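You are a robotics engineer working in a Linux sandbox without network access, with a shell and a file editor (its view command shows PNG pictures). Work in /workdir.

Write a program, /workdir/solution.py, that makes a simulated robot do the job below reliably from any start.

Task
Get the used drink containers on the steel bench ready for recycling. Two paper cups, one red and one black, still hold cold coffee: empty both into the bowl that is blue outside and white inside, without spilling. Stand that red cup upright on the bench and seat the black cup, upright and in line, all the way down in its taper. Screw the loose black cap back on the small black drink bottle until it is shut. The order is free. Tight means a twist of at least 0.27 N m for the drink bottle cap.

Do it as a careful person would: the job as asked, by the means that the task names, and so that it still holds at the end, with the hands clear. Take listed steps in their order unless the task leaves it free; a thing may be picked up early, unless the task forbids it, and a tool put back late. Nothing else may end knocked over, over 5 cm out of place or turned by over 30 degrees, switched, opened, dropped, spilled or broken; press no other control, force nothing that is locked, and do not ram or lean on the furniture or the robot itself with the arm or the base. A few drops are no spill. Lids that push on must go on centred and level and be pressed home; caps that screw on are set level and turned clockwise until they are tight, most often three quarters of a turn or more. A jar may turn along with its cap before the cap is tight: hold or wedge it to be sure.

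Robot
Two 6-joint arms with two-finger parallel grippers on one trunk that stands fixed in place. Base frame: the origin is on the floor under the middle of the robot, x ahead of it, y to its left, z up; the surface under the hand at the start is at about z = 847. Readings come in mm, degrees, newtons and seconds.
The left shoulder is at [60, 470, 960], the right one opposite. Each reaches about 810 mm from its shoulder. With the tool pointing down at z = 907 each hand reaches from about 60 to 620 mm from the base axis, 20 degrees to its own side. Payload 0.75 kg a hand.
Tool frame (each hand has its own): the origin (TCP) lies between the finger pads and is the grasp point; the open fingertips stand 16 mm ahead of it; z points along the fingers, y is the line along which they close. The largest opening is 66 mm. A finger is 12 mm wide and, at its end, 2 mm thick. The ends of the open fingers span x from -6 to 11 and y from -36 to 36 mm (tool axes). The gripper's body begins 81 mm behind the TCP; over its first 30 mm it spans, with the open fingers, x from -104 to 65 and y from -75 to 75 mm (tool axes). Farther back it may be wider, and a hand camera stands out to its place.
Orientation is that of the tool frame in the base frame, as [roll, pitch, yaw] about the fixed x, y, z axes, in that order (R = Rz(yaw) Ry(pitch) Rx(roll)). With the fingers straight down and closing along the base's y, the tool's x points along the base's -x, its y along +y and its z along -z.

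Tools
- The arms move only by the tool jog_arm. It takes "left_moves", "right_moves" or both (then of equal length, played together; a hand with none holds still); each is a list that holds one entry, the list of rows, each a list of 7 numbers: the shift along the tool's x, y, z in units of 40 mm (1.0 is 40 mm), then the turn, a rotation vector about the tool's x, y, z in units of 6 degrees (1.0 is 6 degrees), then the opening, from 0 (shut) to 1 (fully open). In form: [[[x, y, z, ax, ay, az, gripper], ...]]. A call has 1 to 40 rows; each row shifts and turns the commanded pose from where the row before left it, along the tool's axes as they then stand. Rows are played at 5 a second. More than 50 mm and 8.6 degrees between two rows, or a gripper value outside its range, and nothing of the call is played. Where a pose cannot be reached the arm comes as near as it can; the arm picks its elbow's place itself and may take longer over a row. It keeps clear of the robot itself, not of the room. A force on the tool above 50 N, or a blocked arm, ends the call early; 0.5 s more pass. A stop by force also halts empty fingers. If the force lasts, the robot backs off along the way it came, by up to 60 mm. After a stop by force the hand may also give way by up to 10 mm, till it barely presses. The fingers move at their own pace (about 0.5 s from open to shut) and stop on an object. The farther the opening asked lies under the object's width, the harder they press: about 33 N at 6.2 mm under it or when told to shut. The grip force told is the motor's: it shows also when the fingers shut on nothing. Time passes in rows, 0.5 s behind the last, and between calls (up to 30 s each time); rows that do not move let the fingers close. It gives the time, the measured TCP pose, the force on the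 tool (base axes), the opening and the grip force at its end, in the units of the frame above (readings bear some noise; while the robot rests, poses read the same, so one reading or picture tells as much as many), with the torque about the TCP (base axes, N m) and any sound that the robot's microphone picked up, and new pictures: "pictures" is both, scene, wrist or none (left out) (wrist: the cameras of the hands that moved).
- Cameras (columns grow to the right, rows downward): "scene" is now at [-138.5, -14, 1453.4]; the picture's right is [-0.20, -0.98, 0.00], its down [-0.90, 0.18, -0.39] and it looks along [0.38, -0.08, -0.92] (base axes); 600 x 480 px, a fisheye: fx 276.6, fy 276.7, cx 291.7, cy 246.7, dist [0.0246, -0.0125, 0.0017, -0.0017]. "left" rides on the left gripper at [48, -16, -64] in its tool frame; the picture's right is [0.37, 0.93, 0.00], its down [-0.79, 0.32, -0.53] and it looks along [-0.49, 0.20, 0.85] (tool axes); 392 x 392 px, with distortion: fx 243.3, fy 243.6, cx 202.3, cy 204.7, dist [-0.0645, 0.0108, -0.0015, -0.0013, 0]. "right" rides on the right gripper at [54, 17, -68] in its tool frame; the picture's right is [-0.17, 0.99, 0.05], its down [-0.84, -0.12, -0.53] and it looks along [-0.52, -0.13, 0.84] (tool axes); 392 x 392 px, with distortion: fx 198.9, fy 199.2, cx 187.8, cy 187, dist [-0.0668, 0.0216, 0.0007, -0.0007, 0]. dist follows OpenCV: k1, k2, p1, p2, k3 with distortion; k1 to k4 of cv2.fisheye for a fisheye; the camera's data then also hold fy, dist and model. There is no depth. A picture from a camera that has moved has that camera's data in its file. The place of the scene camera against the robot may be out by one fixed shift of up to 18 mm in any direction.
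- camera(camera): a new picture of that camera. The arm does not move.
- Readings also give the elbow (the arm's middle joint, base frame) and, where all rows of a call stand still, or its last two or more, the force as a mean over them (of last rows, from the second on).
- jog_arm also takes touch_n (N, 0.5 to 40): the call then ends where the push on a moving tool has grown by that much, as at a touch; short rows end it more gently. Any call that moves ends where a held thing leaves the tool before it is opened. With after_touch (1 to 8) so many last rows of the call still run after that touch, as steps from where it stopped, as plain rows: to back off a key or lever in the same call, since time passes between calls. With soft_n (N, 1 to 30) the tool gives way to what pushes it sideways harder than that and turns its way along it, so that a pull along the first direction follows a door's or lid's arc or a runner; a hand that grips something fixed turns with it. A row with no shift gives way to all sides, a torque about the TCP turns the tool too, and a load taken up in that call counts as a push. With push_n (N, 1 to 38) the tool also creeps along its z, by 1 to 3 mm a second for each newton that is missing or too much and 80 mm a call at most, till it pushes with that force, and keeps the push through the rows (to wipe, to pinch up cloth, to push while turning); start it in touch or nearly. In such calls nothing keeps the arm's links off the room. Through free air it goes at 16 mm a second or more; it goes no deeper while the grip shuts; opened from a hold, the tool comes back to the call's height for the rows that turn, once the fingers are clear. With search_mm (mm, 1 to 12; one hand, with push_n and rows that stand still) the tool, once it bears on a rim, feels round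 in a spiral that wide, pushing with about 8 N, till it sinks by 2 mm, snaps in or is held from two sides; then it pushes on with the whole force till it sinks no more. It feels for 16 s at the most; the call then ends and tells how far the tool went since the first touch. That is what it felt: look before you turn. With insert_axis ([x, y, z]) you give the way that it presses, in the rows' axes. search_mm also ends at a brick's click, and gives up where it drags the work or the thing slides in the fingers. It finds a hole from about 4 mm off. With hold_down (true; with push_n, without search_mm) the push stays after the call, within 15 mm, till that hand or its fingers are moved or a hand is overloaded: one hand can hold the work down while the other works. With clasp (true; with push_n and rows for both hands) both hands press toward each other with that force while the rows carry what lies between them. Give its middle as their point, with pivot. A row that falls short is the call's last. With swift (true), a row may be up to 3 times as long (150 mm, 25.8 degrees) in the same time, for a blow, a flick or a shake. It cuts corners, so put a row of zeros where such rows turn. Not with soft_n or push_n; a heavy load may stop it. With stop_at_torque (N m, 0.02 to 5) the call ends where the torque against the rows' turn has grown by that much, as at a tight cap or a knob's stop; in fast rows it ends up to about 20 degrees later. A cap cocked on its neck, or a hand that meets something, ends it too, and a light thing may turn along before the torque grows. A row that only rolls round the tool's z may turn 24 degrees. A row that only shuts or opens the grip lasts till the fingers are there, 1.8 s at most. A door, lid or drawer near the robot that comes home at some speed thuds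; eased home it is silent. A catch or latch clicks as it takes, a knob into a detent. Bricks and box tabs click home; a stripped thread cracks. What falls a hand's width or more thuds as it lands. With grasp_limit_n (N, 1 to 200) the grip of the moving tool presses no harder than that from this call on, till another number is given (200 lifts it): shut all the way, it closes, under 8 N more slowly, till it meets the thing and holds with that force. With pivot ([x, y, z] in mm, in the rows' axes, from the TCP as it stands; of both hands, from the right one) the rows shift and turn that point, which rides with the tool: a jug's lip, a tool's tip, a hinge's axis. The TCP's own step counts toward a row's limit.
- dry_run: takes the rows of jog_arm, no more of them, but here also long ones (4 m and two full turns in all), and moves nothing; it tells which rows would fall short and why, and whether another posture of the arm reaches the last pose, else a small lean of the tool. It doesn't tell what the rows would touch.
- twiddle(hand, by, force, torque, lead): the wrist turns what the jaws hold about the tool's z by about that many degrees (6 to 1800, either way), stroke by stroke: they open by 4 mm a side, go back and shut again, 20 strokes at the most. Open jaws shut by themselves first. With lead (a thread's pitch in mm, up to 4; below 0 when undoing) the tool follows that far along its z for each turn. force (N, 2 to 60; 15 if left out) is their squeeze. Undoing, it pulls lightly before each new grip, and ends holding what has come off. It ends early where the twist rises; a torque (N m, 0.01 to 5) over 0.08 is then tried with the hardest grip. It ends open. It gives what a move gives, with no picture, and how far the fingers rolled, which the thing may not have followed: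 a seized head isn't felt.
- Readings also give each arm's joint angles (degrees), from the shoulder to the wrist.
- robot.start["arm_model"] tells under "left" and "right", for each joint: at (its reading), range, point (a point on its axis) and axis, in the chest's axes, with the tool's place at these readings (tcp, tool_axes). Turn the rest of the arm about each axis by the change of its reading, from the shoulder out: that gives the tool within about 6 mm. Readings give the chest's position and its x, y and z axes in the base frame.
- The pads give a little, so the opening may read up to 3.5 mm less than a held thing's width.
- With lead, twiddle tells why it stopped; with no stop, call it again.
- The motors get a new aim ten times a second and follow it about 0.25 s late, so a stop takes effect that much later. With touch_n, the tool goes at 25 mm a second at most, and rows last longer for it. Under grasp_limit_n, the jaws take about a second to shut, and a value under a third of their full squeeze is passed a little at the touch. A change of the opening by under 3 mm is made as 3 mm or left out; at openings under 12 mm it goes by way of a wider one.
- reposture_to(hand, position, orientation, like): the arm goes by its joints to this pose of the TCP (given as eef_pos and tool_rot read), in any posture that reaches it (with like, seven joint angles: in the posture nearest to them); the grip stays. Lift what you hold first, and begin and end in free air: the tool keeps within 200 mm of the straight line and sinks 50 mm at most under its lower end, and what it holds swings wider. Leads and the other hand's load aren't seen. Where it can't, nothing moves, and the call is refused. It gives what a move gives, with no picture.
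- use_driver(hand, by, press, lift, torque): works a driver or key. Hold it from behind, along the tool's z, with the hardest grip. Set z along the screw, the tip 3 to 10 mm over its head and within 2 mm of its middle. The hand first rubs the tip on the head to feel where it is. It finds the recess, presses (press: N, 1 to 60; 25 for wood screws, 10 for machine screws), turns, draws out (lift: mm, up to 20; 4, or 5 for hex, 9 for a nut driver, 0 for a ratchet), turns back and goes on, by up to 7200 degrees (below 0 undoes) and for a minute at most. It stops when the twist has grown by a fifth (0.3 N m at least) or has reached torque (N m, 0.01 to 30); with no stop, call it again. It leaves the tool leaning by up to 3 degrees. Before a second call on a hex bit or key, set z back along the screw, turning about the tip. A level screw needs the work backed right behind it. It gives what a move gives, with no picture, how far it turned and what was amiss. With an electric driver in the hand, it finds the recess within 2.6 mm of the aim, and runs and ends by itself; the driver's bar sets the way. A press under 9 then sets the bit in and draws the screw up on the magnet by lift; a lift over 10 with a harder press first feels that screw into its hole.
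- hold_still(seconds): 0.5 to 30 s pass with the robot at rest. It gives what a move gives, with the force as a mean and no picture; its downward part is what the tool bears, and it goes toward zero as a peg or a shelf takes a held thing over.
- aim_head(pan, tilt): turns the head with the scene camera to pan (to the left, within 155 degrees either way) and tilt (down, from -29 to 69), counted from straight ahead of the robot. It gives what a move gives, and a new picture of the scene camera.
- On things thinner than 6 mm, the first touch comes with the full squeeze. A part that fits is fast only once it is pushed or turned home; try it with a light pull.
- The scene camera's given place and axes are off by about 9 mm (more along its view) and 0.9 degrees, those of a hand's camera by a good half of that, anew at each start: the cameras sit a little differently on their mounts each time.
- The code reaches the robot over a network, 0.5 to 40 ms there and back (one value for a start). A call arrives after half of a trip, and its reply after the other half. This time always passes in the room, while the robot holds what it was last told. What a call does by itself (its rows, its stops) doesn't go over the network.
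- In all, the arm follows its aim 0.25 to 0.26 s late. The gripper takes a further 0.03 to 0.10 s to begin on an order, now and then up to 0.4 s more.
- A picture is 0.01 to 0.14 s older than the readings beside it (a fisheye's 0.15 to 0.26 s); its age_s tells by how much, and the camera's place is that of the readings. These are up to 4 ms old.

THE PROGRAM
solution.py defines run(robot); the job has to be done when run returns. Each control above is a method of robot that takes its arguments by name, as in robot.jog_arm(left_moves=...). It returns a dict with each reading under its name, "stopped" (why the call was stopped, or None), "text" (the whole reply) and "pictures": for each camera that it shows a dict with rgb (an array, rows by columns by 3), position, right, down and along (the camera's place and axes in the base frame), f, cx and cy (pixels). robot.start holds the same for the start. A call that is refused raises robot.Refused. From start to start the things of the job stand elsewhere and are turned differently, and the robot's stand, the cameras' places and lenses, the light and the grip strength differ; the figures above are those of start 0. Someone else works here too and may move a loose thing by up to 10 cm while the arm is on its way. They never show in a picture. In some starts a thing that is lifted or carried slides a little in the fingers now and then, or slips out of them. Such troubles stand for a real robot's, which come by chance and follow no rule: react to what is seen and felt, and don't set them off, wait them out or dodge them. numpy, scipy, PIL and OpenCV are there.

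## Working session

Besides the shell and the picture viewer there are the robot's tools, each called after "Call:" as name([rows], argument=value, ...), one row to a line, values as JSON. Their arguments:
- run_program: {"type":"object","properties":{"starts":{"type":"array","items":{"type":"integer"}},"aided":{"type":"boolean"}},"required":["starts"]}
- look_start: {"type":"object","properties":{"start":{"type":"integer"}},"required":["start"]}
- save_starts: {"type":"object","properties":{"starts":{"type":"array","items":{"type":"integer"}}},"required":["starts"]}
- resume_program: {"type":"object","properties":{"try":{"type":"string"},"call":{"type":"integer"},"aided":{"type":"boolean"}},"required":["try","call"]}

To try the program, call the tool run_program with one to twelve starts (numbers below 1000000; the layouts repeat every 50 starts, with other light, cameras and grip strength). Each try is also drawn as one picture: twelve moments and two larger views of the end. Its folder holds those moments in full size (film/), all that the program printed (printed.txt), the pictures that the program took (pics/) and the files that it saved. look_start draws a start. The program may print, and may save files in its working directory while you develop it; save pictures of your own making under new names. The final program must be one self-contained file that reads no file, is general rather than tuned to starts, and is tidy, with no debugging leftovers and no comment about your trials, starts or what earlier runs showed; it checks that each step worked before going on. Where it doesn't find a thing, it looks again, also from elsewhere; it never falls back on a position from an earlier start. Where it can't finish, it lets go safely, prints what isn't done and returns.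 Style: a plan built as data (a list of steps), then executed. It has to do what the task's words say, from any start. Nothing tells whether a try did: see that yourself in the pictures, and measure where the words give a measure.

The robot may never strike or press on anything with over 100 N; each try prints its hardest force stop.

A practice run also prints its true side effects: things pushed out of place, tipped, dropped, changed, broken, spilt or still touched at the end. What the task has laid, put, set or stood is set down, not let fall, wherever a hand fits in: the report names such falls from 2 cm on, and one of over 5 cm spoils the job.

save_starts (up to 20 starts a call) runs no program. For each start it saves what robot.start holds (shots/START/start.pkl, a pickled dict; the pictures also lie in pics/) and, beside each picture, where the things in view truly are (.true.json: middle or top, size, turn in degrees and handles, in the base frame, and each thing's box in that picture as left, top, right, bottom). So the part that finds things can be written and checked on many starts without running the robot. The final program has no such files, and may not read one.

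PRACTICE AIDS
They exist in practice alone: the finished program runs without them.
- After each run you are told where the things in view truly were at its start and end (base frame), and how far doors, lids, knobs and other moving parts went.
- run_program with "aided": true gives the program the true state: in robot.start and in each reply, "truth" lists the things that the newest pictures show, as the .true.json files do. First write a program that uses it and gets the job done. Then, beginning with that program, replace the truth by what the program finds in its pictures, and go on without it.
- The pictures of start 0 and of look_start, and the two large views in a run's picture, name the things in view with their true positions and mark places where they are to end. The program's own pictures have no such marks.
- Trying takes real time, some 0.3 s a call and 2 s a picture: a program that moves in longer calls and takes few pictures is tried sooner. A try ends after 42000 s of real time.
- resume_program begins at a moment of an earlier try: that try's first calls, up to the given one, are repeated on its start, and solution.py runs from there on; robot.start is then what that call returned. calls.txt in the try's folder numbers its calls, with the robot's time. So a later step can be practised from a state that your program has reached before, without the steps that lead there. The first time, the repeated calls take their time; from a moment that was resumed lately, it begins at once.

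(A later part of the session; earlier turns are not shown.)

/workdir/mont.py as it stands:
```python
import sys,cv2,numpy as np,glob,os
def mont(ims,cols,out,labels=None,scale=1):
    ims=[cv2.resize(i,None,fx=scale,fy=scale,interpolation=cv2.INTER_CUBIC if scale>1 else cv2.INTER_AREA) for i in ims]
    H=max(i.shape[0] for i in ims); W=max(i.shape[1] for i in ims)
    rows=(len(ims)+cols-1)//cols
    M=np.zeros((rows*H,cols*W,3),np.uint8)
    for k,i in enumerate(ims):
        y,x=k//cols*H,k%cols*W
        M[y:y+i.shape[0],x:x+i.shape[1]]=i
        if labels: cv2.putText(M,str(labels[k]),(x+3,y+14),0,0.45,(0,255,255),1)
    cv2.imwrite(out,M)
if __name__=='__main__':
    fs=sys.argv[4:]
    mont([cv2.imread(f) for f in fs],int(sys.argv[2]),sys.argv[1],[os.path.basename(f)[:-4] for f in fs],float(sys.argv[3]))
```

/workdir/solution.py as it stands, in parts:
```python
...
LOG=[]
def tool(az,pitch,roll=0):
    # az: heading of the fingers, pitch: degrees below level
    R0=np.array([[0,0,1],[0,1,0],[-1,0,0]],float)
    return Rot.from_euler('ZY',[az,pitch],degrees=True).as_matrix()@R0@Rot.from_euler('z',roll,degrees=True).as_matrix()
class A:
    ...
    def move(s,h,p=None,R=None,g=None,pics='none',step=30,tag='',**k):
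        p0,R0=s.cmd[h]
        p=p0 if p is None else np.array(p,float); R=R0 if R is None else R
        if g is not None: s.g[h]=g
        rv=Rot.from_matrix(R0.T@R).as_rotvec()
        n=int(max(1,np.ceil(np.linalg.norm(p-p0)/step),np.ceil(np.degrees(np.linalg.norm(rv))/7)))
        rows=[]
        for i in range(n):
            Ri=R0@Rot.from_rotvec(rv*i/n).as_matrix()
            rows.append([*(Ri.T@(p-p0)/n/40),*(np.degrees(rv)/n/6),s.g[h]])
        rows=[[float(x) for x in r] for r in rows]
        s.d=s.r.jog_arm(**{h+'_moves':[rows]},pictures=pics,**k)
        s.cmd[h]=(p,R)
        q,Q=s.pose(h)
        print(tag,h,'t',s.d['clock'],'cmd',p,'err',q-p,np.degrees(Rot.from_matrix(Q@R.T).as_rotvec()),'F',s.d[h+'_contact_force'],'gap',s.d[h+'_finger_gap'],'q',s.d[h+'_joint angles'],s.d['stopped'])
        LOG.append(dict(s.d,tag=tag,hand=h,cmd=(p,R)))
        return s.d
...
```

View /workdir/tmp/a.png

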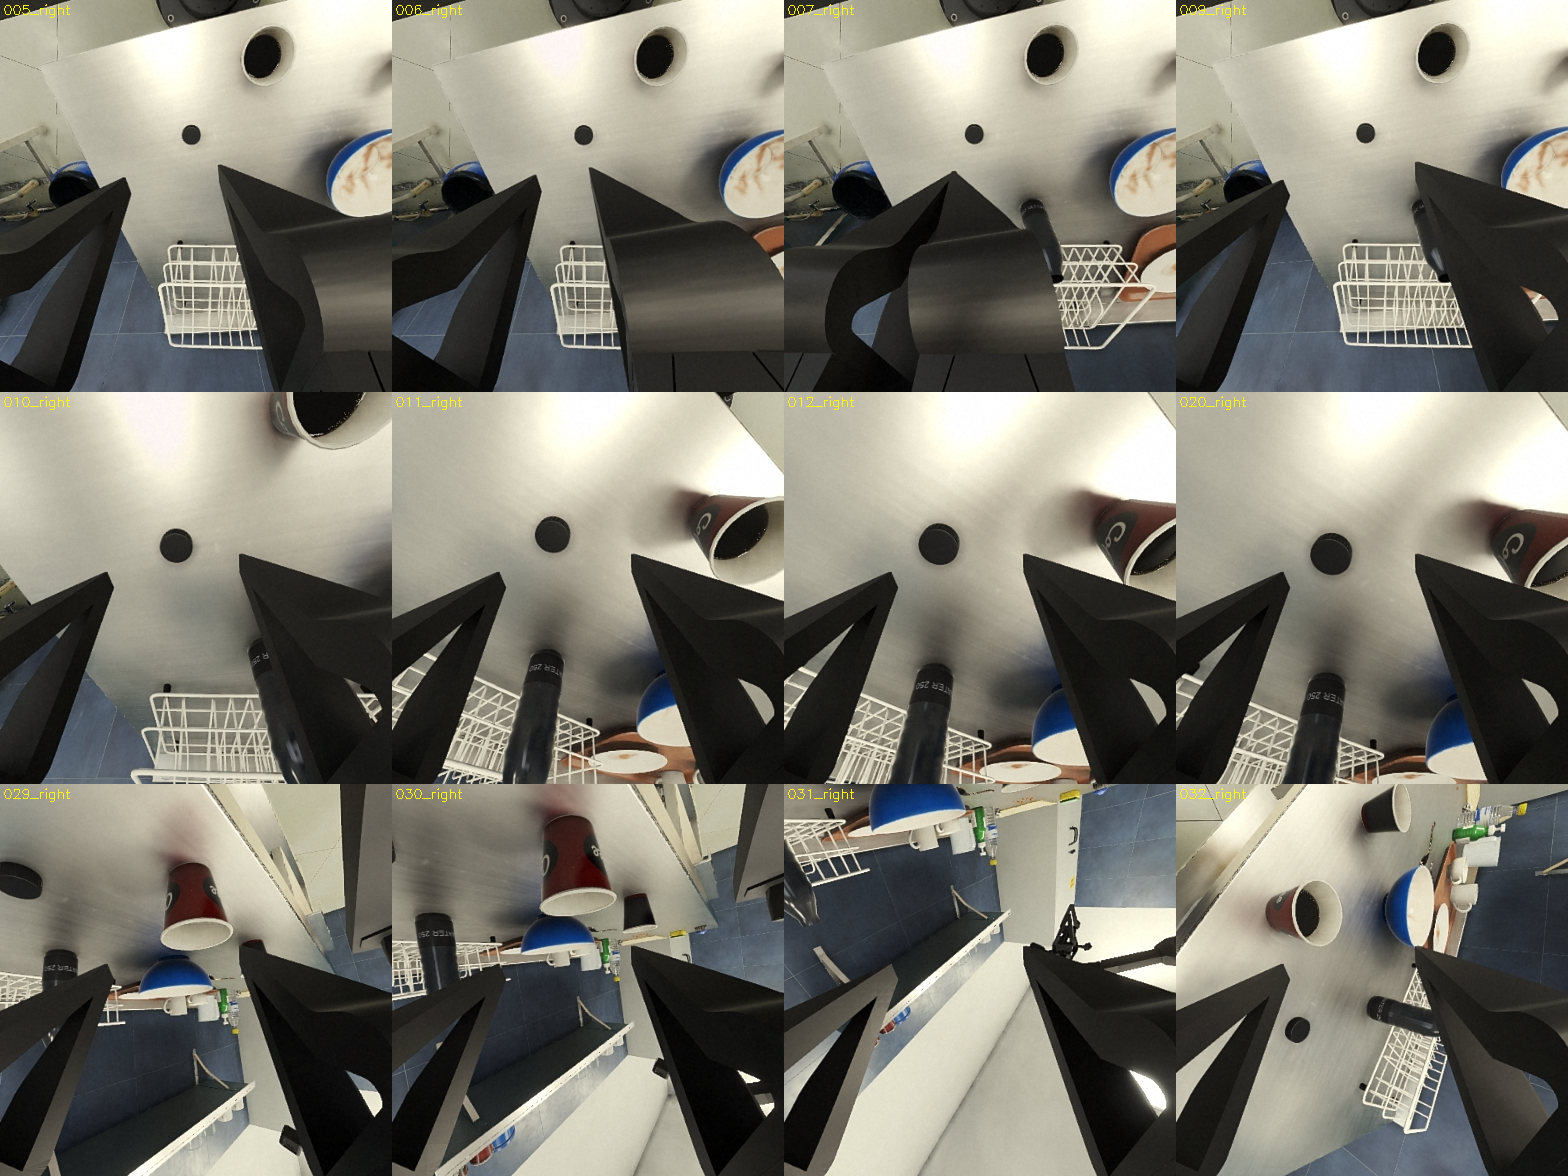

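```bash
cd /workdir; python3 - <<'E'
src=open('solution.py').read()
open('explib.py','w').write(src[:src.index('def run')])
import pickle
L=pickle.load(open('runs/003_start0/log.pkl','rb'))
print(L[4].keys()); print(L[4]['truth']); print(L[4]['pictures']['right'].keys()); print(L[1].get('truth'))
E
cat explib.py > solution.py; cat >> solution.py <<'E'
def run(robot):
    a=A(robot)
    LOG.append(dict(robot.start,tag='start'))
    rng=np.random.default_rng(1)
    try:
        a.move('left',[300,400,1160])
        a.move('right',[300,-400,1160])
        for pan,tilt in ((0,45),(-15,55),(15,35),(0,45)):
            d=robot.aim_head(pan=pan,tilt=tilt); LOG.append(dict(d,tag='head'))
        for h,sg in (('right',-1),('left',1)):
            def go(az,r,z,pitch,roll,daz=0,g=1,pics='wrist'):
                az=-sg*az
                a.move(h,[60+r*np.cos(np.radians(az)),sg*470+r*np.sin(np.radians(az)),z],tool(az+daz,pitch,roll),g=g,pics=pics,step=40,tag='p')
            go(55,380,1150,90,0); go(55,470,1100,90,0); go(55,470,1100,90,70); go(55,470,1100,90,140); go(55,470,1100,90,0);go(55,470,1100,90,-70); go(55,470,1100,90,-140); go(55,470,1100,90,0)
            go(70,470,1100,90,0,pics='none'); go(55,470,1100,90,0); go(40,470,1100,90,0,pics='none'); go(55,470,1100,90,0)
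            go(55,470,1060,90,0,pics='none'); go(55,470,1100,90,0)
            go(55,470,1070,105,0); go(55,560,1070,80,0); go(60,400,1070,70,0); go(65,350,1050,55,0); go(65,350,1000,45,0,daz=15*sg);go(65,350,1000,30,0,daz=0); go(65,350,1060,45,0,daz=30*sg)
            go(60,400,1060,45,80); go(60,500,1060,30,160); go(60,600,1070,45,160);go(70,680,1070,45,90*sg);go(60,400,1060,45,-80); go(60,500,1060,30,-160)
            go(55,470,1100,90,0)
            a.move(h,[300,400*sg,1160],tool(0,90))
    finally:
        pickle.dump(LOG,open('log.pkl','wb'))
E
python3 - <<'E'
import cv2,numpy as np
from mont import mont
ims=[cv2.imread(f'runs/003_start0/pics/{n}_right.png')[140:270,70:300] for n in ('011','031','006','007')]
ims=[(255*(i/255.)**0.5).astype(np.uint8) for i in ims]
mont(ims,2,'tmp/a.png',scale=3.5)
E
```

```text
dict_keys(['stopped', 'text', 'clock', 'left_eef_pos', 'left_tool_rot', 'left_contact_force', 'left_moment', 'left_finger_gap', 'left_finger_force', 'left_joint angles', 'left_elbow', 'right_eef_pos', 'right_tool_rot', 'right_contact_force', 'right_moment', 'right_finger_gap', 'right_finger_force', 'right_joint angles', 'right_elbow', "right joints allow a turn about the tool's z of", 'chest position', 'chest axes', 'head pan, tilt', 'truth', 'pictures', 'tag', 'hand', 'cmd'])
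[{'name': 'used paper cup', 'centre': [308.0, -20.0, 877.0], 'size': [57.0, 54.0, 58.0], 'yaw': 144.0, 'tilt': 0, 'foot_top_z': [847.0, 906.0]}, {'name': 'used bowl', 'centre': [492.0, 151.0, 881.0], 'size': [150.0, 148.0, 68.0], 'yaw': 179.0, 'tilt': 0, 'foot_top_z': [847.0, 915.0]}, {'name': 'steel bench top', 'top': [619.0, 475.0, 847.0], 'size': [1590.0, 736.0], 'yaw': -89.0}, {'name': 'used paper cup', 'centre': [339.0, 201.0, 877.0], 'size': [57.0, 54.0, 58.0], 'yaw': -5.0, 'tilt': 0, 'foot_top_z': [847.0, 906.0]}, {'name': 'empty drink bottle', 'centre': [569.0, -38.0, 928.0], 'size': [50.0, 50.0, 162.0], 'yaw': -125.0, 'tilt': 0, 'foot_top_z': [847.0, 1009.0]}, {'name': 'drink bottle cap', 'centre': [399.0, -126.0, 853.0], 'size': [31.0, 30.0, 12.0], 'yaw': -89.0, 'tilt': 0, 'foot_top_z': [847.0, 859.0]}, {'name': 'used fork', 'centre': [538.0, 405.0, 858.0], 'size': [195.0, 25.0, 22.0], 'yaw': -83.0, 'tilt': 0, 'foot_top_z': [847.0, 869.0], 'handles': [[534.0, 432.0, 854.0]]}, {'name': 'used teaspoon', 'centre': [607.0, 361.0, 854.0], 'size': [140.0, 29.0, 14.0], 'yaw': -84.0, 'tilt': 0, 'foot_top_z': [847.0, 862.0], 'handles': [[605.0, 380.0, 854.0]]}]
dict_keys(['position', 'right', 'down', 'along', 'f', 'cx', 'cy', 'fy', 'dist', 'model', 'age_s', 'rgb'])
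[{'name': 'used paper cup', 'centre': [308.0, -20.0, 877.0], 'size': [57.0, 54.0, 58.0], 'yaw': 144.0, 'tilt': 0, 'foot_top_z': [847.0, 906.0]}, {'name': 'used bowl', 'centre': [492.0, 151.0, 881.0], 'size': [150.0, 148.0, 68.0], 'yaw': 179.0, 'tilt': 0, 'foot_top_z': [847.0, 915.0]}, {'name': 'steel bench top', 'top': [619.0, 475.0, 847.0], 'size': [1590.0, 736.0], 'yaw': -89.0}, {'name': 'used paper cup', 'centre': [339.0, 201.0, 877.0], 'size': [57.0, 54.0, 58.0], 'yaw': -5.0, 'tilt': 0, 'foot_top_z': [847.0, 906.0]}, {'name': 'empty drink bottle', 'centre': [569.0, -38.0, 928.0], 'size': [50.0, 50.0, 162.0], 'yaw': -125.0, 'tilt': 0, 'foot_top_z': [847.0, 1009.0]}, {'name': 'drink bottle cap', 'centre': [399.0, -126.0, 853.0], 'size': [31.0, 30.0, 12.0], 'yaw': -89.0, 'tilt': 0, 'foot_top_z': [847.0, 859.0]}, {'name': 'used fork', 'centre': [538.0, 405.0, 858.0], 'size': [195.0, 25.0, 22.0], 'yaw': -83.0, 'tilt': 0, 'foot_top_z': [847.0, 869.0], 'handles': [[534.0, 432.0, 854.0]]}, {'name': 'used teaspoon', 'centre': [607.0, 361.0, 854.0], 'size': [140.0, 29.0, 14.0], 'yaw': -84.0, 'tilt': 0, 'foot_top_z': [847.0, 862.0], 'handles': [[605.0, 380.0, 854.0]]}]
```

View /workdir/tmp/a.png

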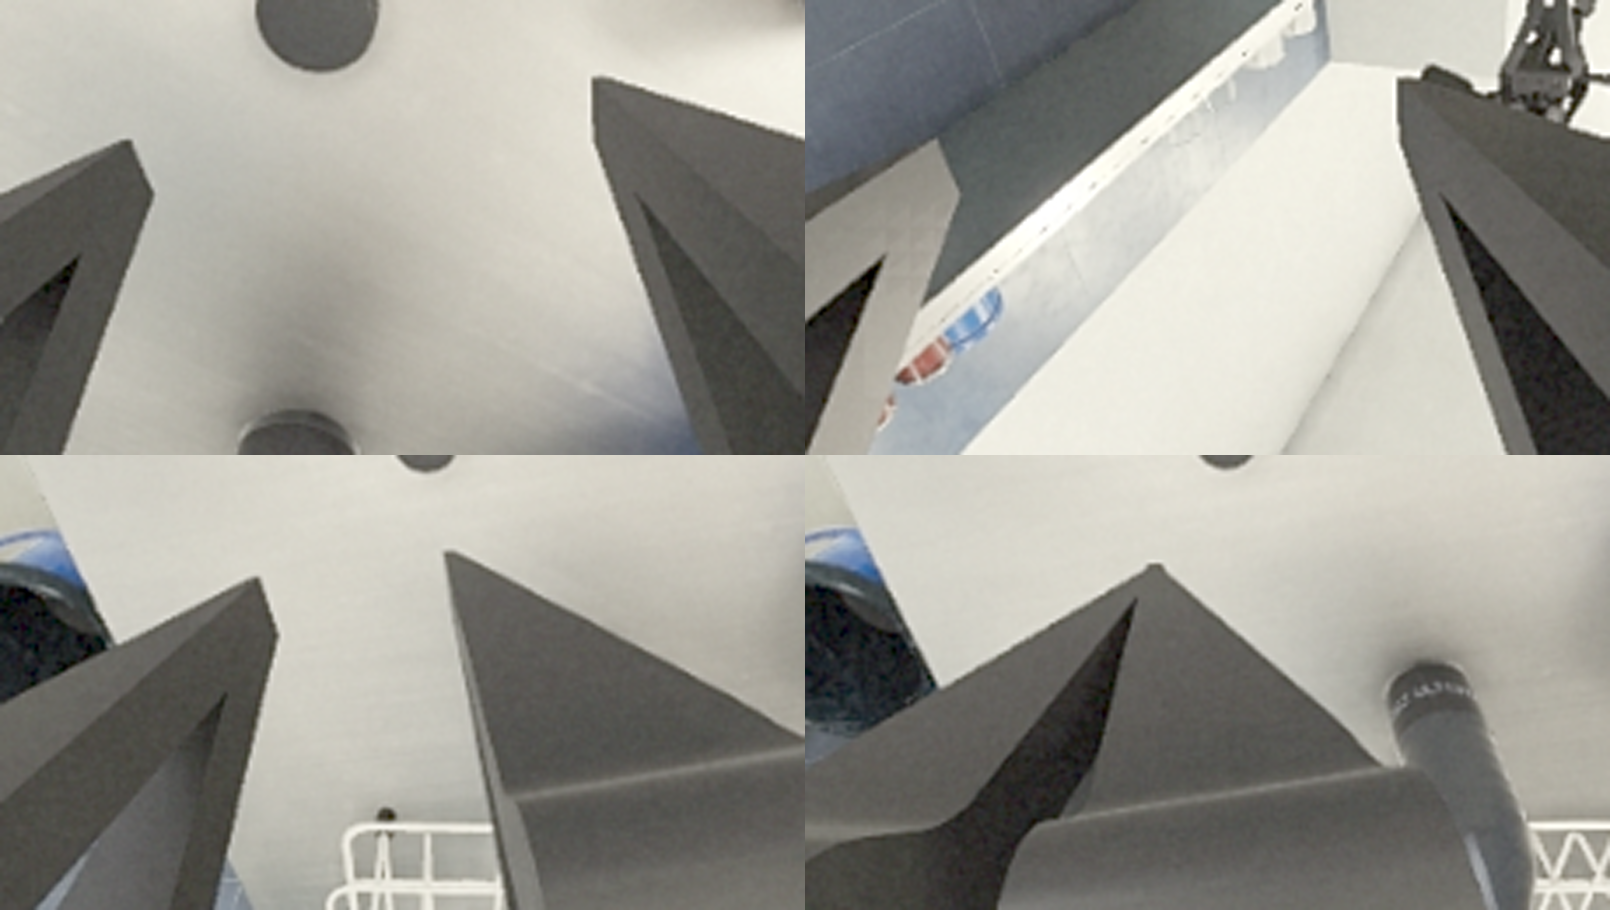

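Call:
run_program(starts=[0,8,5,12], aided=true)

```text
start 0: the program ran to its end; ended at 132 s after 64 calls; force stops 0; side effects: none; picture: runs/004_start0/film.png
truly, at the start (base frame, mm): used paper cup middle [308.0, -20.0, 877.0], turned 144.0 degrees; used bowl middle [492.0, 151.0, 881.0], turned 179.0 degrees; steel bench top top [619.0, 475.0, 847.0], turned -89.0 degrees; used paper cup middle [339.0, 201.0, 877.0], turned -5.0 degrees; empty drink bottle middle [569.0, -38.0, 928.0], turned -125.0 degrees; drink bottle cap middle [399.0, -126.0, 853.0], turned -89.0 degrees; used fork middle [538.0, 405.0, 858.0], turned -83.0 degrees
truly, at the end (base frame, mm): used paper cup middle [308.0, -20.0, 877.0], turned 144.0 degrees; used bowl middle [492.0, 151.0, 881.0], turned 179.0 degrees; steel bench top top [619.0, 475.0, 847.0], turned -89.0 degrees; used paper cup middle [339.0, 201.0, 877.0], turned -5.0 degrees; empty drink bottle middle [569.0, -38.0, 928.0], turned -125.0 degrees; clean paper cup middle [775.0, -23.0, 1387.0], turned -9.0 degrees; clean paper cup middle [774.0, 45.0, 1387.0], turned 31.0 degrees; used fork middle [538.0, 405.0, 858.0], turned -83.0 degrees; drink bottle cap middle [399.0, -126.0, 853.0], turned -89.0 degrees; clean paper cup middle [845.0, -22.0, 1387.0], turned -89.0 degrees; clean paper cup middle [844.0, 46.0, 1387.0], turned -49.0 degrees; used teaspoon middle [607.0, 361.0, 854.0], turned -84.0 degrees
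one
p left t 96.1 cmd [ 329.58   85.   1070.  ] err [0.62 1.1  6.1 ] [-2.05 -1.44  0.2 ] F [-16.9, 23.4, -14.4] gap 66.1 q [54.8, 39.3, 0.0, 27.8, 0.0, 125.4, 0.0] None
p left t 97.4 cmd [ 381.2    11.27 1070.  ] err [0.7  2.33 2.  ] [-0.79 -0.79  0.34] F [4.4, -5.1, 3.3] gap 66.1 q [54.9, 44.1, 0.0, 19.3, -0.2, 105.5, 0.1] None
p left t 99.1 cmd [ 260.    123.59 1070.  ] err [ 3.6  -1.19 -3.8 ] [-1.07 -1.15  0.08] F [8.2, -10.3, 6.3] gap 66.1 q [59.8, -5.6, 0.0, 97.9, -0.4, 66.2, -0.2] None
p left t 100.3 cmd [ 207.92  152.79 1050.  ] err [ 1.88  0.31 -4.1 ] [-1.05 -1.29  0.23] F [4.9, -10.0, 5.6] gap 66.1 q [65.2, -23.2, 0.0, 123.3, -1.3, 43.5, 0.9] None
p left t 101.7 cmd [ 207.92  152.79 1000.  ] err [ 3.58 -0.99  4.  ] [-2.7  -1.76  0.46] F [0.0, -1.5, 7.3] gap 66.1 q [74.8, -22.9, 0.0, 137.0, -43.1, 27.2, 57.4] None
p left t 103.1 cmd [ 207.92  152.79 1000.  ] err [ 1.88 -3.39 -2.4 ] [0.76 0.27 3.27] F [1.3, -12.8, 1.9] gap 66.1 q [68.1, -25.0, 0.0, 146.6, -96.4, 5.6, 99.5] None
p left t 104.8 cmd [ 207.92  152.79 1060.  ] err [ 2.58  1.11 -2.6 ] [ 0.47 -0.19  2.79] F [1.6, 10.0, -5.9] gap 66.1 q [82.8, -20.5, 0.0, 122.6, -42.4, 54.4, 68.5] None
p left t 108.3 cmd [ 260.    123.59 1060.  ] err [ 0.7   3.41 -2.5 ] [ 0.42 -0.11  2.86] F [-6.0, 8.7, -7.2] gap 66.1 q [61.2, -17.9, 0.0, 120.3, -5.7, 33.1, -72.6] None
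p left t 111.3 cmd [ 310.     36.99 1060.  ] err [ 5.6   6.81 -4.7 ] [1.13 0.35 3.2 ] F [-7.5, 10.8, -2.9] gap 66.1 q [60.3, -2.8, 0.0, 113.1, -16.3, 11.3, -142.5] None
p left t 112.5 cmd [ 360.    -49.62 1070.  ] err [11.8   7.02 -3.5 ] [0.65 0.24 3.25] F [-10.4, 16.3, -7.6] gap 66.1 q [59.3, 20.5, 0.0, 71.6, -2.8, 43.6, -156.3] None
p left t 115.1 cmd [ 292.57 -168.99 1070.  ] err [19.93  4.39 -7.4 ] [1.17 0.03 3.  ] F [-11.1, 29.2, -11.0] gap 66.1 q [68.8, 45.1, 0.0, 30.0, -1.8, 61.1, -88.2] None
p left t 120.9 cmd [ 260.    123.59 1060.  ] err [ 3.4  -2.49 -5.4 ] [0.98 0.39 2.94] F [5.2, -12.6, 1.8] gap 66.1 q [61.3, -16.3, 0.0, 119.0, -5.5, 33.5, 87.4] None
p left t 123.8 cmd [ 310.     36.99 1060.  ] err [ 7.2   8.11 -3.2 ] [1.11 0.53 2.91] F [-4.9, 11.3, -1.9] gap 66.1 q [59.8, -2.9, 0.0, 112.9, -12.0, 11.5, 173.0] None
p left t 129.0 cmd [ 329.58   85.   1100.  ] err [ 5.02  5.5  -1.6 ] [0.48 0.36 3.5 ] F [-14.5, 20.2, -14.7] gap 66.1 q [54.1, 26.2, 0.0, 45.2, 0.0, 109.1, 2.5] None
 left t 131.7 cmd [ 300.  400. 1160.] err [-6.9 -0.3  0.7] [0.09 0.6  2.8 ] F [10.1, -4.9, 9.2] gap 66.1 q [16.7, -18.4, 0.0, 89.6, 0.1, 109.5, 19.5] None

start 8: the program ran to its end; ended at 131 s after 64 calls; force stops 1, the hardest at 50 N; side effects: none; picture: runs/004_start8/film.png
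truly, at the start (base frame, mm): used paper cup middle [434.0, -6.0, 886.0], turned 177.0 degrees; used bowl middle [588.0, 49.0, 890.0], turned -69.0 degrees; steel bench top top [706.0, 490.0, 856.0], turned -84.0 degrees; used paper cup middle [403.0, 159.0, 886.0], turned -34.0 degrees; empty drink bottle middle [459.0, -149.0, 937.0], turned 67.0 degrees; drink bottle cap middle [537.0, -120.0, 862.0], turned -72.0 degrees
truly, at the end (base frame, mm): used paper cup middle [434.0, -6.0, 886.0], turned 177.0 degrees; used bowl middle [588.0, 49.0, 890.0], turned -69.0 degrees; steel bench top top [706.0, 490.0, 856.0], turned -84.0 degrees; used paper cup middle [403.0, 159.0, 886.0], turned -34.0 degrees; empty drink bottle middle [459.0, -149.0, 937.0], turned 67.0 degrees; used fork middle [525.0, 314.0, 867.0], turned -48.0 degrees; drink bottle cap middle [537.0, -120.0, 862.0], turned -72.0 degrees
ft t 96.1 cmd [ 329.58   85.   1070.  ] err [4.62 1.9  1.1 ] [-2.   -0.81  0.22] F [-17.1, 24.6, -13.7] gap 66.0 q [54.3, 39.9, 0.0, 27.7, 0.4, 125.3, -0.4] None
p left t 97.4 cmd [ 381.2    11.27 1070.  ] err [2.8  2.13 1.8 ] [-1.21 -0.37 -0.07] F [1.4, -1.4, 4.4] gap 66.0 q [54.5, 45.4, 0.0, 17.0, 0.5, 106.5, -0.4] None
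p left t 99.1 cmd [ 260.    123.59 1070.  ] err [  6.5   -3.29 -11.  ] [-0.71  0.02  0.16] F [8.8, -13.9, 6.6] gap 66.0 q [59.1, -4.4, 0.0, 97.7, 0.7, 66.1, -0.9] None
p left t 100.2 cmd [ 207.92  152.79 1050.  ] err [ 5.48 -1.89 -9.4 ] [-0.82 -0.38  0.1 ] F [6.4, -11.8, 4.4] gap 66.0 q [64.0, -22.0, 0.0, 123.1, 0.8, 43.0, -1.3] None
p left t 101.3 cmd [ 207.92  152.79 1000.  ] err [ 5.78 -0.79  0.9 ] [-2.69 -0.87  0.84] F [-0.5, 0.5, 7.3] gap 66.0 q [73.8, -22.5, 0.0, 137.0, -41.5, 26.5, 56.3] None
p left t 102.8 cmd [ 207.92  152.79 1000.  ] err [ 5.28 -2.89 -6.3 ] [1.16 1.47 3.51] F [2.7, -15.1, 2.2] gap 66.0 q [66.6, -24.2, 0.0, 146.3, -93.7, 3.9, 97.1] None
p left t 104.5 cmd [ 207.92  152.79 1060.  ] err [ 5.38  1.01 -4.4 ] [0.39 0.46 2.87] F [-1.0, 10.9, -6.2] gap 66.0 q [81.8, -20.4, 0.0, 122.6, -41.6, 53.7, 67.8] None
p left t 108.0 cmd [ 260.    123.59 1060.  ] err [ 4.7   3.01 -6.  ] [0.6  0.93 3.26] F [-7.4, 10.4, -6.3] gap 66.0 q [60.3, -17.1, 0.0, 119.9, -3.9, 33.3, -73.9] None
p left t 111.1 cmd [ 310.     36.99 1060.  ] err [ 9.    6.91 -7.6 ] [1.06 1.26 3.33] F [-6.7, 13.2, -1.0] gap 66.0 q [59.6, -2.3, 0.0, 112.8, -11.7, 11.3, -146.6] None
p left t 112.2 cmd [ 360.    -49.62 1070.  ] err [ 13.7    8.72 -11.1 ] [0.83 0.95 3.05] F [-10.0, 15.9, -6.5] gap 66.0 q [58.8, 20.7, 0.0, 72.4, -1.5, 43.0, -157.4] None
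p left t 114.7 cmd [ 292.57 -168.99 1070.  ] err [ 23.53   4.79 -10.7 ] [1.29 0.83 2.8 ] F [-12.2, 31.3, -11.1] gap 66.0 q [68.2, 45.8, 0.0, 29.3, -0.6, 61.4, -88.9] None
p left t 120.4 cmd [ 260.    123.59 1060.  ] err [  7.7   -2.99 -11.3 ] [1.37 1.22 2.91] F [8.0, -13.6, 1.9] gap 66.0 q [60.2, -15.3, 0.0, 118.9, -3.4, 33.3, 85.2] None
p left t 123.3 cmd [ 310.     36.99 1060.  ] err [ 9.6   7.81 -8.  ] [1.15 1.25 3.44] F [-6.8, 13.0, -2.3] gap 66.0 q [59.5, -2.3, 0.0, 112.9, -11.2, 11.3, 172.9] None
p left t 128.4 cmd [ 329.58   85.   1100.  ] err [ 9.02  5.5  -6.5 ] [0.6  1.2  3.41] F [-16.7, 22.0, -14.7] gap 66.0 q [53.5, 27.1, 0.0, 44.7, 0.7, 109.3, 2.1] None
 left t 131.1 cmd [ 300.  400. 1160.] err [-1.3 -1.7 -2.6] [0.36 1.71 2.99] F [12.8, -4.5, 8.7] gap 66.0 q [16.6, -16.9, 0.0, 88.9, 0.2, 109.8, 19.6] None

start 5: the program ran to its end; ended at 119 s after 64 calls; force stops 1, the hardest at 50 N; side effects: none; picture: runs/004_start5/film.png
truly, at the start (base frame, mm): used paper cup middle [440.0, 13.0, 884.0], turned 141.0 degrees; used bowl middle [567.0, -59.0, 889.0], turned -98.0 degrees; steel bench top top [639.0, 445.0, 855.0], turned -84.0 degrees; used paper cup middle [445.0, 196.0, 884.0], turned 158.0 degrees; empty drink bottle middle [529.0, -199.0, 936.0], turned -80.0 degrees; drink bottle cap middle [470.0, -166.0, 861.0], turned -105.0 degrees
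truly, at the end (base frame, mm): used paper cup middle [440.0, 13.0, 884.0], turned 141.0 degrees; used bowl middle [567.0, -59.0, 889.0], turned -98.0 degrees; steel bench top top [639.0, 445.0, 855.0], turned -84.0 degrees; used paper cup middle [445.0, 196.0, 884.0], turned 158.0 degrees; empty drink bottle middle [529.0, -199.0, 936.0], turned -80.0 degrees; clean paper cup middle [835.0, 32.0, 1394.0], turned 36.0 degrees; clean paper cup middle [843.0, -35.0, 1394.0], turned -4.0 degrees; drink bottle cap middle [470.0, -166.0, 861.0], turned -105.0 degrees
truly, parts that move: steel bench drawer slides from 0 (shut) to 605 (open) mm: 0 at the start, 0 to 0 on the way, 0 at the end
.3, -14.9] gap 66.0 q [55.1, 38.5, 0.0, 30.2, -0.5, 124.8, 0.0] None
p left t 95.9 cmd [ 381.2    11.27 1070.  ] err [-0.3   2.73 -4.5 ] [ 0.4  -0.56  0.22] F [7.1, -10.7, 5.1] gap 66.0 q [55.1, 44.7, 0.0, 19.3, -0.7, 106.0, 0.0] None
p left t 97.6 cmd [ 260.    123.59 1070.  ] err [ 1.3   0.61 -7.9 ] [ 0.59 -0.42  0.24] F [8.4, -13.9, 5.5] gap 66.0 q [60.2, -4.9, 0.0, 97.6, -0.9, 67.7, 0.4] None
p left t 98.7 cmd [ 207.92  152.79 1050.  ] err [-0.62  1.61 -6.7 ] [ 0.59 -0.81  0.29] F [5.2, -11.3, 4.6] gap 66.0 q [65.8, -22.8, 0.0, 122.8, -2.0, 45.2, 1.7] None
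p left t 99.8 cmd [ 207.92  152.79 1000.  ] err [0.48 2.91 1.4 ] [-0.95 -0.89  0.57] F [0.4, -2.6, 4.7] gap 66.0 q [75.0, -23.2, 0.0, 136.7, -39.8, 29.2, 54.3] None
p left t 101.3 cmd [ 207.92  152.79 1000.  ] err [-1.12  0.91 -4.1 ] [1.39 0.1  1.76] F [2.8, -13.0, 2.5] gap 66.0 q [67.2, -25.9, 0.0, 147.3, -89.3, 3.7, 90.9] None
p left t 102.0 cmd [ 207.92  152.79 1060.  ] err [ -0.92   1.41 -64.2 ] [ -9.92  -9.54 -27.84] F [7.4, -8.2, 0.4] gap 66.0 q [67.4, -26.0, 0.0, 147.3, -87.5, 4.2, 89.2] None
p left t 103.5 cmd [ 260.    123.59 1060.  ] err [-51.4   26.81 -60.6 ] [-35.6   40.1   36.48] F [-6.6, 4.6, -2.6] gap 66.0 q [65.8, -25.7, 0.0, 146.8, -114.2, 1.4, 101.0] None
p left t 106.5 cmd [ 310.     36.99 1060.  ] err [-12.8   72.61 -69.4 ] [-36.55  41.17  35.95] F [-6.7, 10.1, 2.5] gap 66.0 q [61.4, -6.9, 0.0, 137.9, -149.1, 20.3, 55.6] None
p left t 107.2 cmd [ 360.    -49.62 1070.  ] err [-36.9  149.02 -79.4 ] [-43.53  32.82  41.17] F [-9.2, 9.8, -1.2] gap 66.0 q [55.2, -3.6, 0.0, 132.8, -174.4, 14.7, 76.9] None
p left t 108.3 cmd [ 292.57 -168.99 1070.  ] err [ 43.33 246.49 -55.3 ] [-22.2   -3.79  20.27] F [-15.5, 6.1, -0.4] gap 66.0 q [55.3, -2.3, 0.0, 126.1, -174.1, 10.2, 93.0] None
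p left t 111.6 cmd [ 260.    123.59 1060.  ] err [  17.9    64.51 -107.4 ] [ 21.83 -65.02 -34.97] F [8.5, -9.7, -8.2] gap 66.0 q [54.7, -13.0, 0.0, 156.0, -171.8, 31.6, 175.6] None
p left t 112.3 cmd [ 310.     36.99 1060.  ] err [ -33.7   151.01 -108.3 ] [  78.41 -115.2   -64.9 ] F [5.8, -8.3, -11.2] gap 66.0 q [55.5, -13.1, 0.0, 156.0, -169.7, 31.2, 175.2] None
p left t 117.2 cmd [ 329.58   85.   1100.  ] err [-108.98  107.2  -126.6 ] [  62.67 -113.11  -56.97] F [-2.1, 4.7, 9.2] gap 66.0 q [90.8, 34.0, 0.0, 145.7, -109.3, 119.3, 46.7] None
 left t 119.3 cmd [ 300.  400. 1160.] err [-179.1 -109.5  -40.6] [  85.84 -104.45  -67.88] F [0.0, -5.1, -9.3] gap 66.0 q [130.6, -14.4, 0.0, 159.4, -93.2, 125.3, 38.9] None

start 12: the program ran to its end; ended at 130 s after 64 calls; force stops 0; side effects: none; picture: runs/004_start12/film.png
truly, at the start (base frame, mm): used paper cup middle [336.0, -66.0, 870.0], turned -152.0 degrees; used bowl middle [476.0, 53.0, 875.0], turned -94.0 degrees; steel bench top top [606.0, 523.0, 841.0], turned -86.0 degrees; used paper cup middle [345.0, 252.0, 870.0], turned 42.0 degrees; empty drink bottle middle [530.0, -171.0, 922.0], turned -7.0 degrees; drink bottle cap middle [398.0, -94.0, 847.0], turned -108.0 degrees
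truly, at the end (base frame, mm): used paper cup middle [336.0, -66.0, 870.0], turned -152.0 degrees; used bowl middle [476.0, 53.0, 875.0], turned -94.0 degrees; steel bench top top [606.0, 523.0, 841.0], turned -86.0 degrees; used paper cup middle [345.0, 252.0, 870.0], turned 42.0 degrees; empty drink bottle middle [530.0, -171.0, 922.0], turned -7.0 degrees; used fork middle [430.0, 432.0, 852.0], turned -60.0 degrees; clean paper cup middle [787.0, 34.0, 1380.0], turned -6.0 degrees; clean paper cup middle [783.0, 102.0, 1380.0], turned 34.0 degrees; drink bottle cap middle [398.0, -94.0, 847.0], turned -108.0 degrees; used teaspoon middle [545.0, 368.0, 848.0], turned -82.0 degrees; clean paper cup middle [857.0, 38.0, 1380.0], turned -86.0 degrees; clean paper cup middle [852.0, 106.0, 1380.0], turned -46.0 degrees
e
p left t 95.0 cmd [ 329.58   85.   1070.  ] err [-1.18  1.2   6.1 ] [-1.96 -1.38  0.1 ] F [-17.1, 23.9, -13.9] gap 66.0 q [55.0, 39.0, 0.0, 28.4, 0.0, 125.2, 0.1] None
p left t 96.5 cmd [ 381.2    11.27 1070.  ] err [-0.4  -0.47 -4.4 ] [-0.71 -0.38  0.08] F [12.9, -18.8, 8.7] gap 66.0 q [55.0, 44.0, 0.0, 20.9, 0.1, 104.4, 0.1] None
p left t 98.1 cmd [ 260.    123.59 1070.  ] err [ 1.3  -0.59 -2.6 ] [-1.   -0.47 -0.04] F [7.8, -12.1, 7.0] gap 66.0 q [59.8, -5.6, 0.0, 97.7, 0.2, 67.0, -0.3] None
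p left t 99.2 cmd [ 207.92  152.79 1050.  ] err [ 2.38 -1.19 -1.9 ] [-0.83 -0.83  0.19] F [6.5, -9.9, 5.5] gap 66.0 q [65.0, -22.8, 0.0, 122.4, -0.6, 44.3, 0.3] None
p left t 100.3 cmd [ 207.92  152.79 1000.  ] err [ 2.68 -1.09  5.8 ] [-2.57 -1.3   0.68] F [-0.4, -0.9, 7.7] gap 66.0 q [74.9, -23.1, 0.0, 136.5, -41.8, 28.0, 56.6] None
p left t 101.7 cmd [ 207.92  152.79 1000.  ] err [ 2.48 -3.19 -0.3 ] [0.58 0.4  3.13] F [1.8, -13.3, 3.3] gap 66.0 q [67.6, -25.3, 0.0, 146.4, -92.1, 4.9, 95.1] None
p left t 103.4 cmd [ 207.92  152.79 1060.  ] err [ 0.38  1.11 -0.8 ] [0.52 0.01 2.62] F [0.4, 11.6, -6.7] gap 66.0 q [83.1, -20.7, 0.0, 122.4, -42.0, 54.9, 68.2] None
p left t 106.9 cmd [ 260.    123.59 1060.  ] err [ 1.1   3.21 -0.6 ] [0.33 0.32 2.74] F [-5.6, 9.5, -8.1] gap 66.0 q [60.9, -17.9, 0.0, 119.8, -4.6, 33.7, -73.5] None
p left t 109.9 cmd [ 310.     36.99 1060.  ] err [ 4.4   6.71 -2.8 ] [1.11 0.58 2.93] F [-8.6, 11.9, -2.3] gap 66.0 q [60.3, -3.0, 0.0, 113.0, -13.9, 11.6, -144.8] None
p left t 111.0 cmd [ 360.    -49.62 1070.  ] err [ 9.6   8.32 -2.7 ] [0.58 0.4  2.72] F [-10.1, 15.9, -7.5] gap 66.0 q [59.3, 19.9, 0.0, 72.3, -2.1, 43.4, -157.0] None
p left t 113.7 cmd [ 292.57 -168.99 1070.  ] err [18.13  3.49 -4.7 ] [0.82 0.1  2.6 ] F [-12.5, 31.4, -12.5] gap 66.0 q [68.8, 45.1, 0.0, 29.6, -1.3, 61.1, -88.5] None
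p left t 119.4 cmd [ 260.    123.59 1060.  ] err [ 3.9  -1.39 -2.4 ] [1.02 0.3  2.64] F [6.5, -11.5, 2.7] gap 66.0 q [60.9, -16.6, 0.0, 118.7, -4.7, 34.0, 86.2] None
p left t 122.3 cmd [ 310.     36.99 1060.  ] err [ 6.3   9.61 -3.  ] [0.91 0.55 2.91] F [-4.8, 12.5, -3.1] gap 66.0 q [59.7, -3.3, 0.0, 113.3, -11.8, 11.3, 172.8] None
p left t 127.5 cmd [ 329.58   85.   1100.  ] err [ 5.32  4.9  -0.4 ] [0.18 0.76 3.1 ] F [-15.5, 21.5, -16.4] gap 66.0 q [53.9, 26.6, 0.0, 44.4, 0.6, 109.7, 2.1] None
 left t 130.2 cmd [ 300.  400. 1160.] err [-6.   0.3  2.2] [-0.11  0.5   2.7 ] F [10.4, -4.1, 8.7] gap 66.0 q [16.4, -18.3, 0.0, 89.2, 0.3, 109.6, 19.1] None
```

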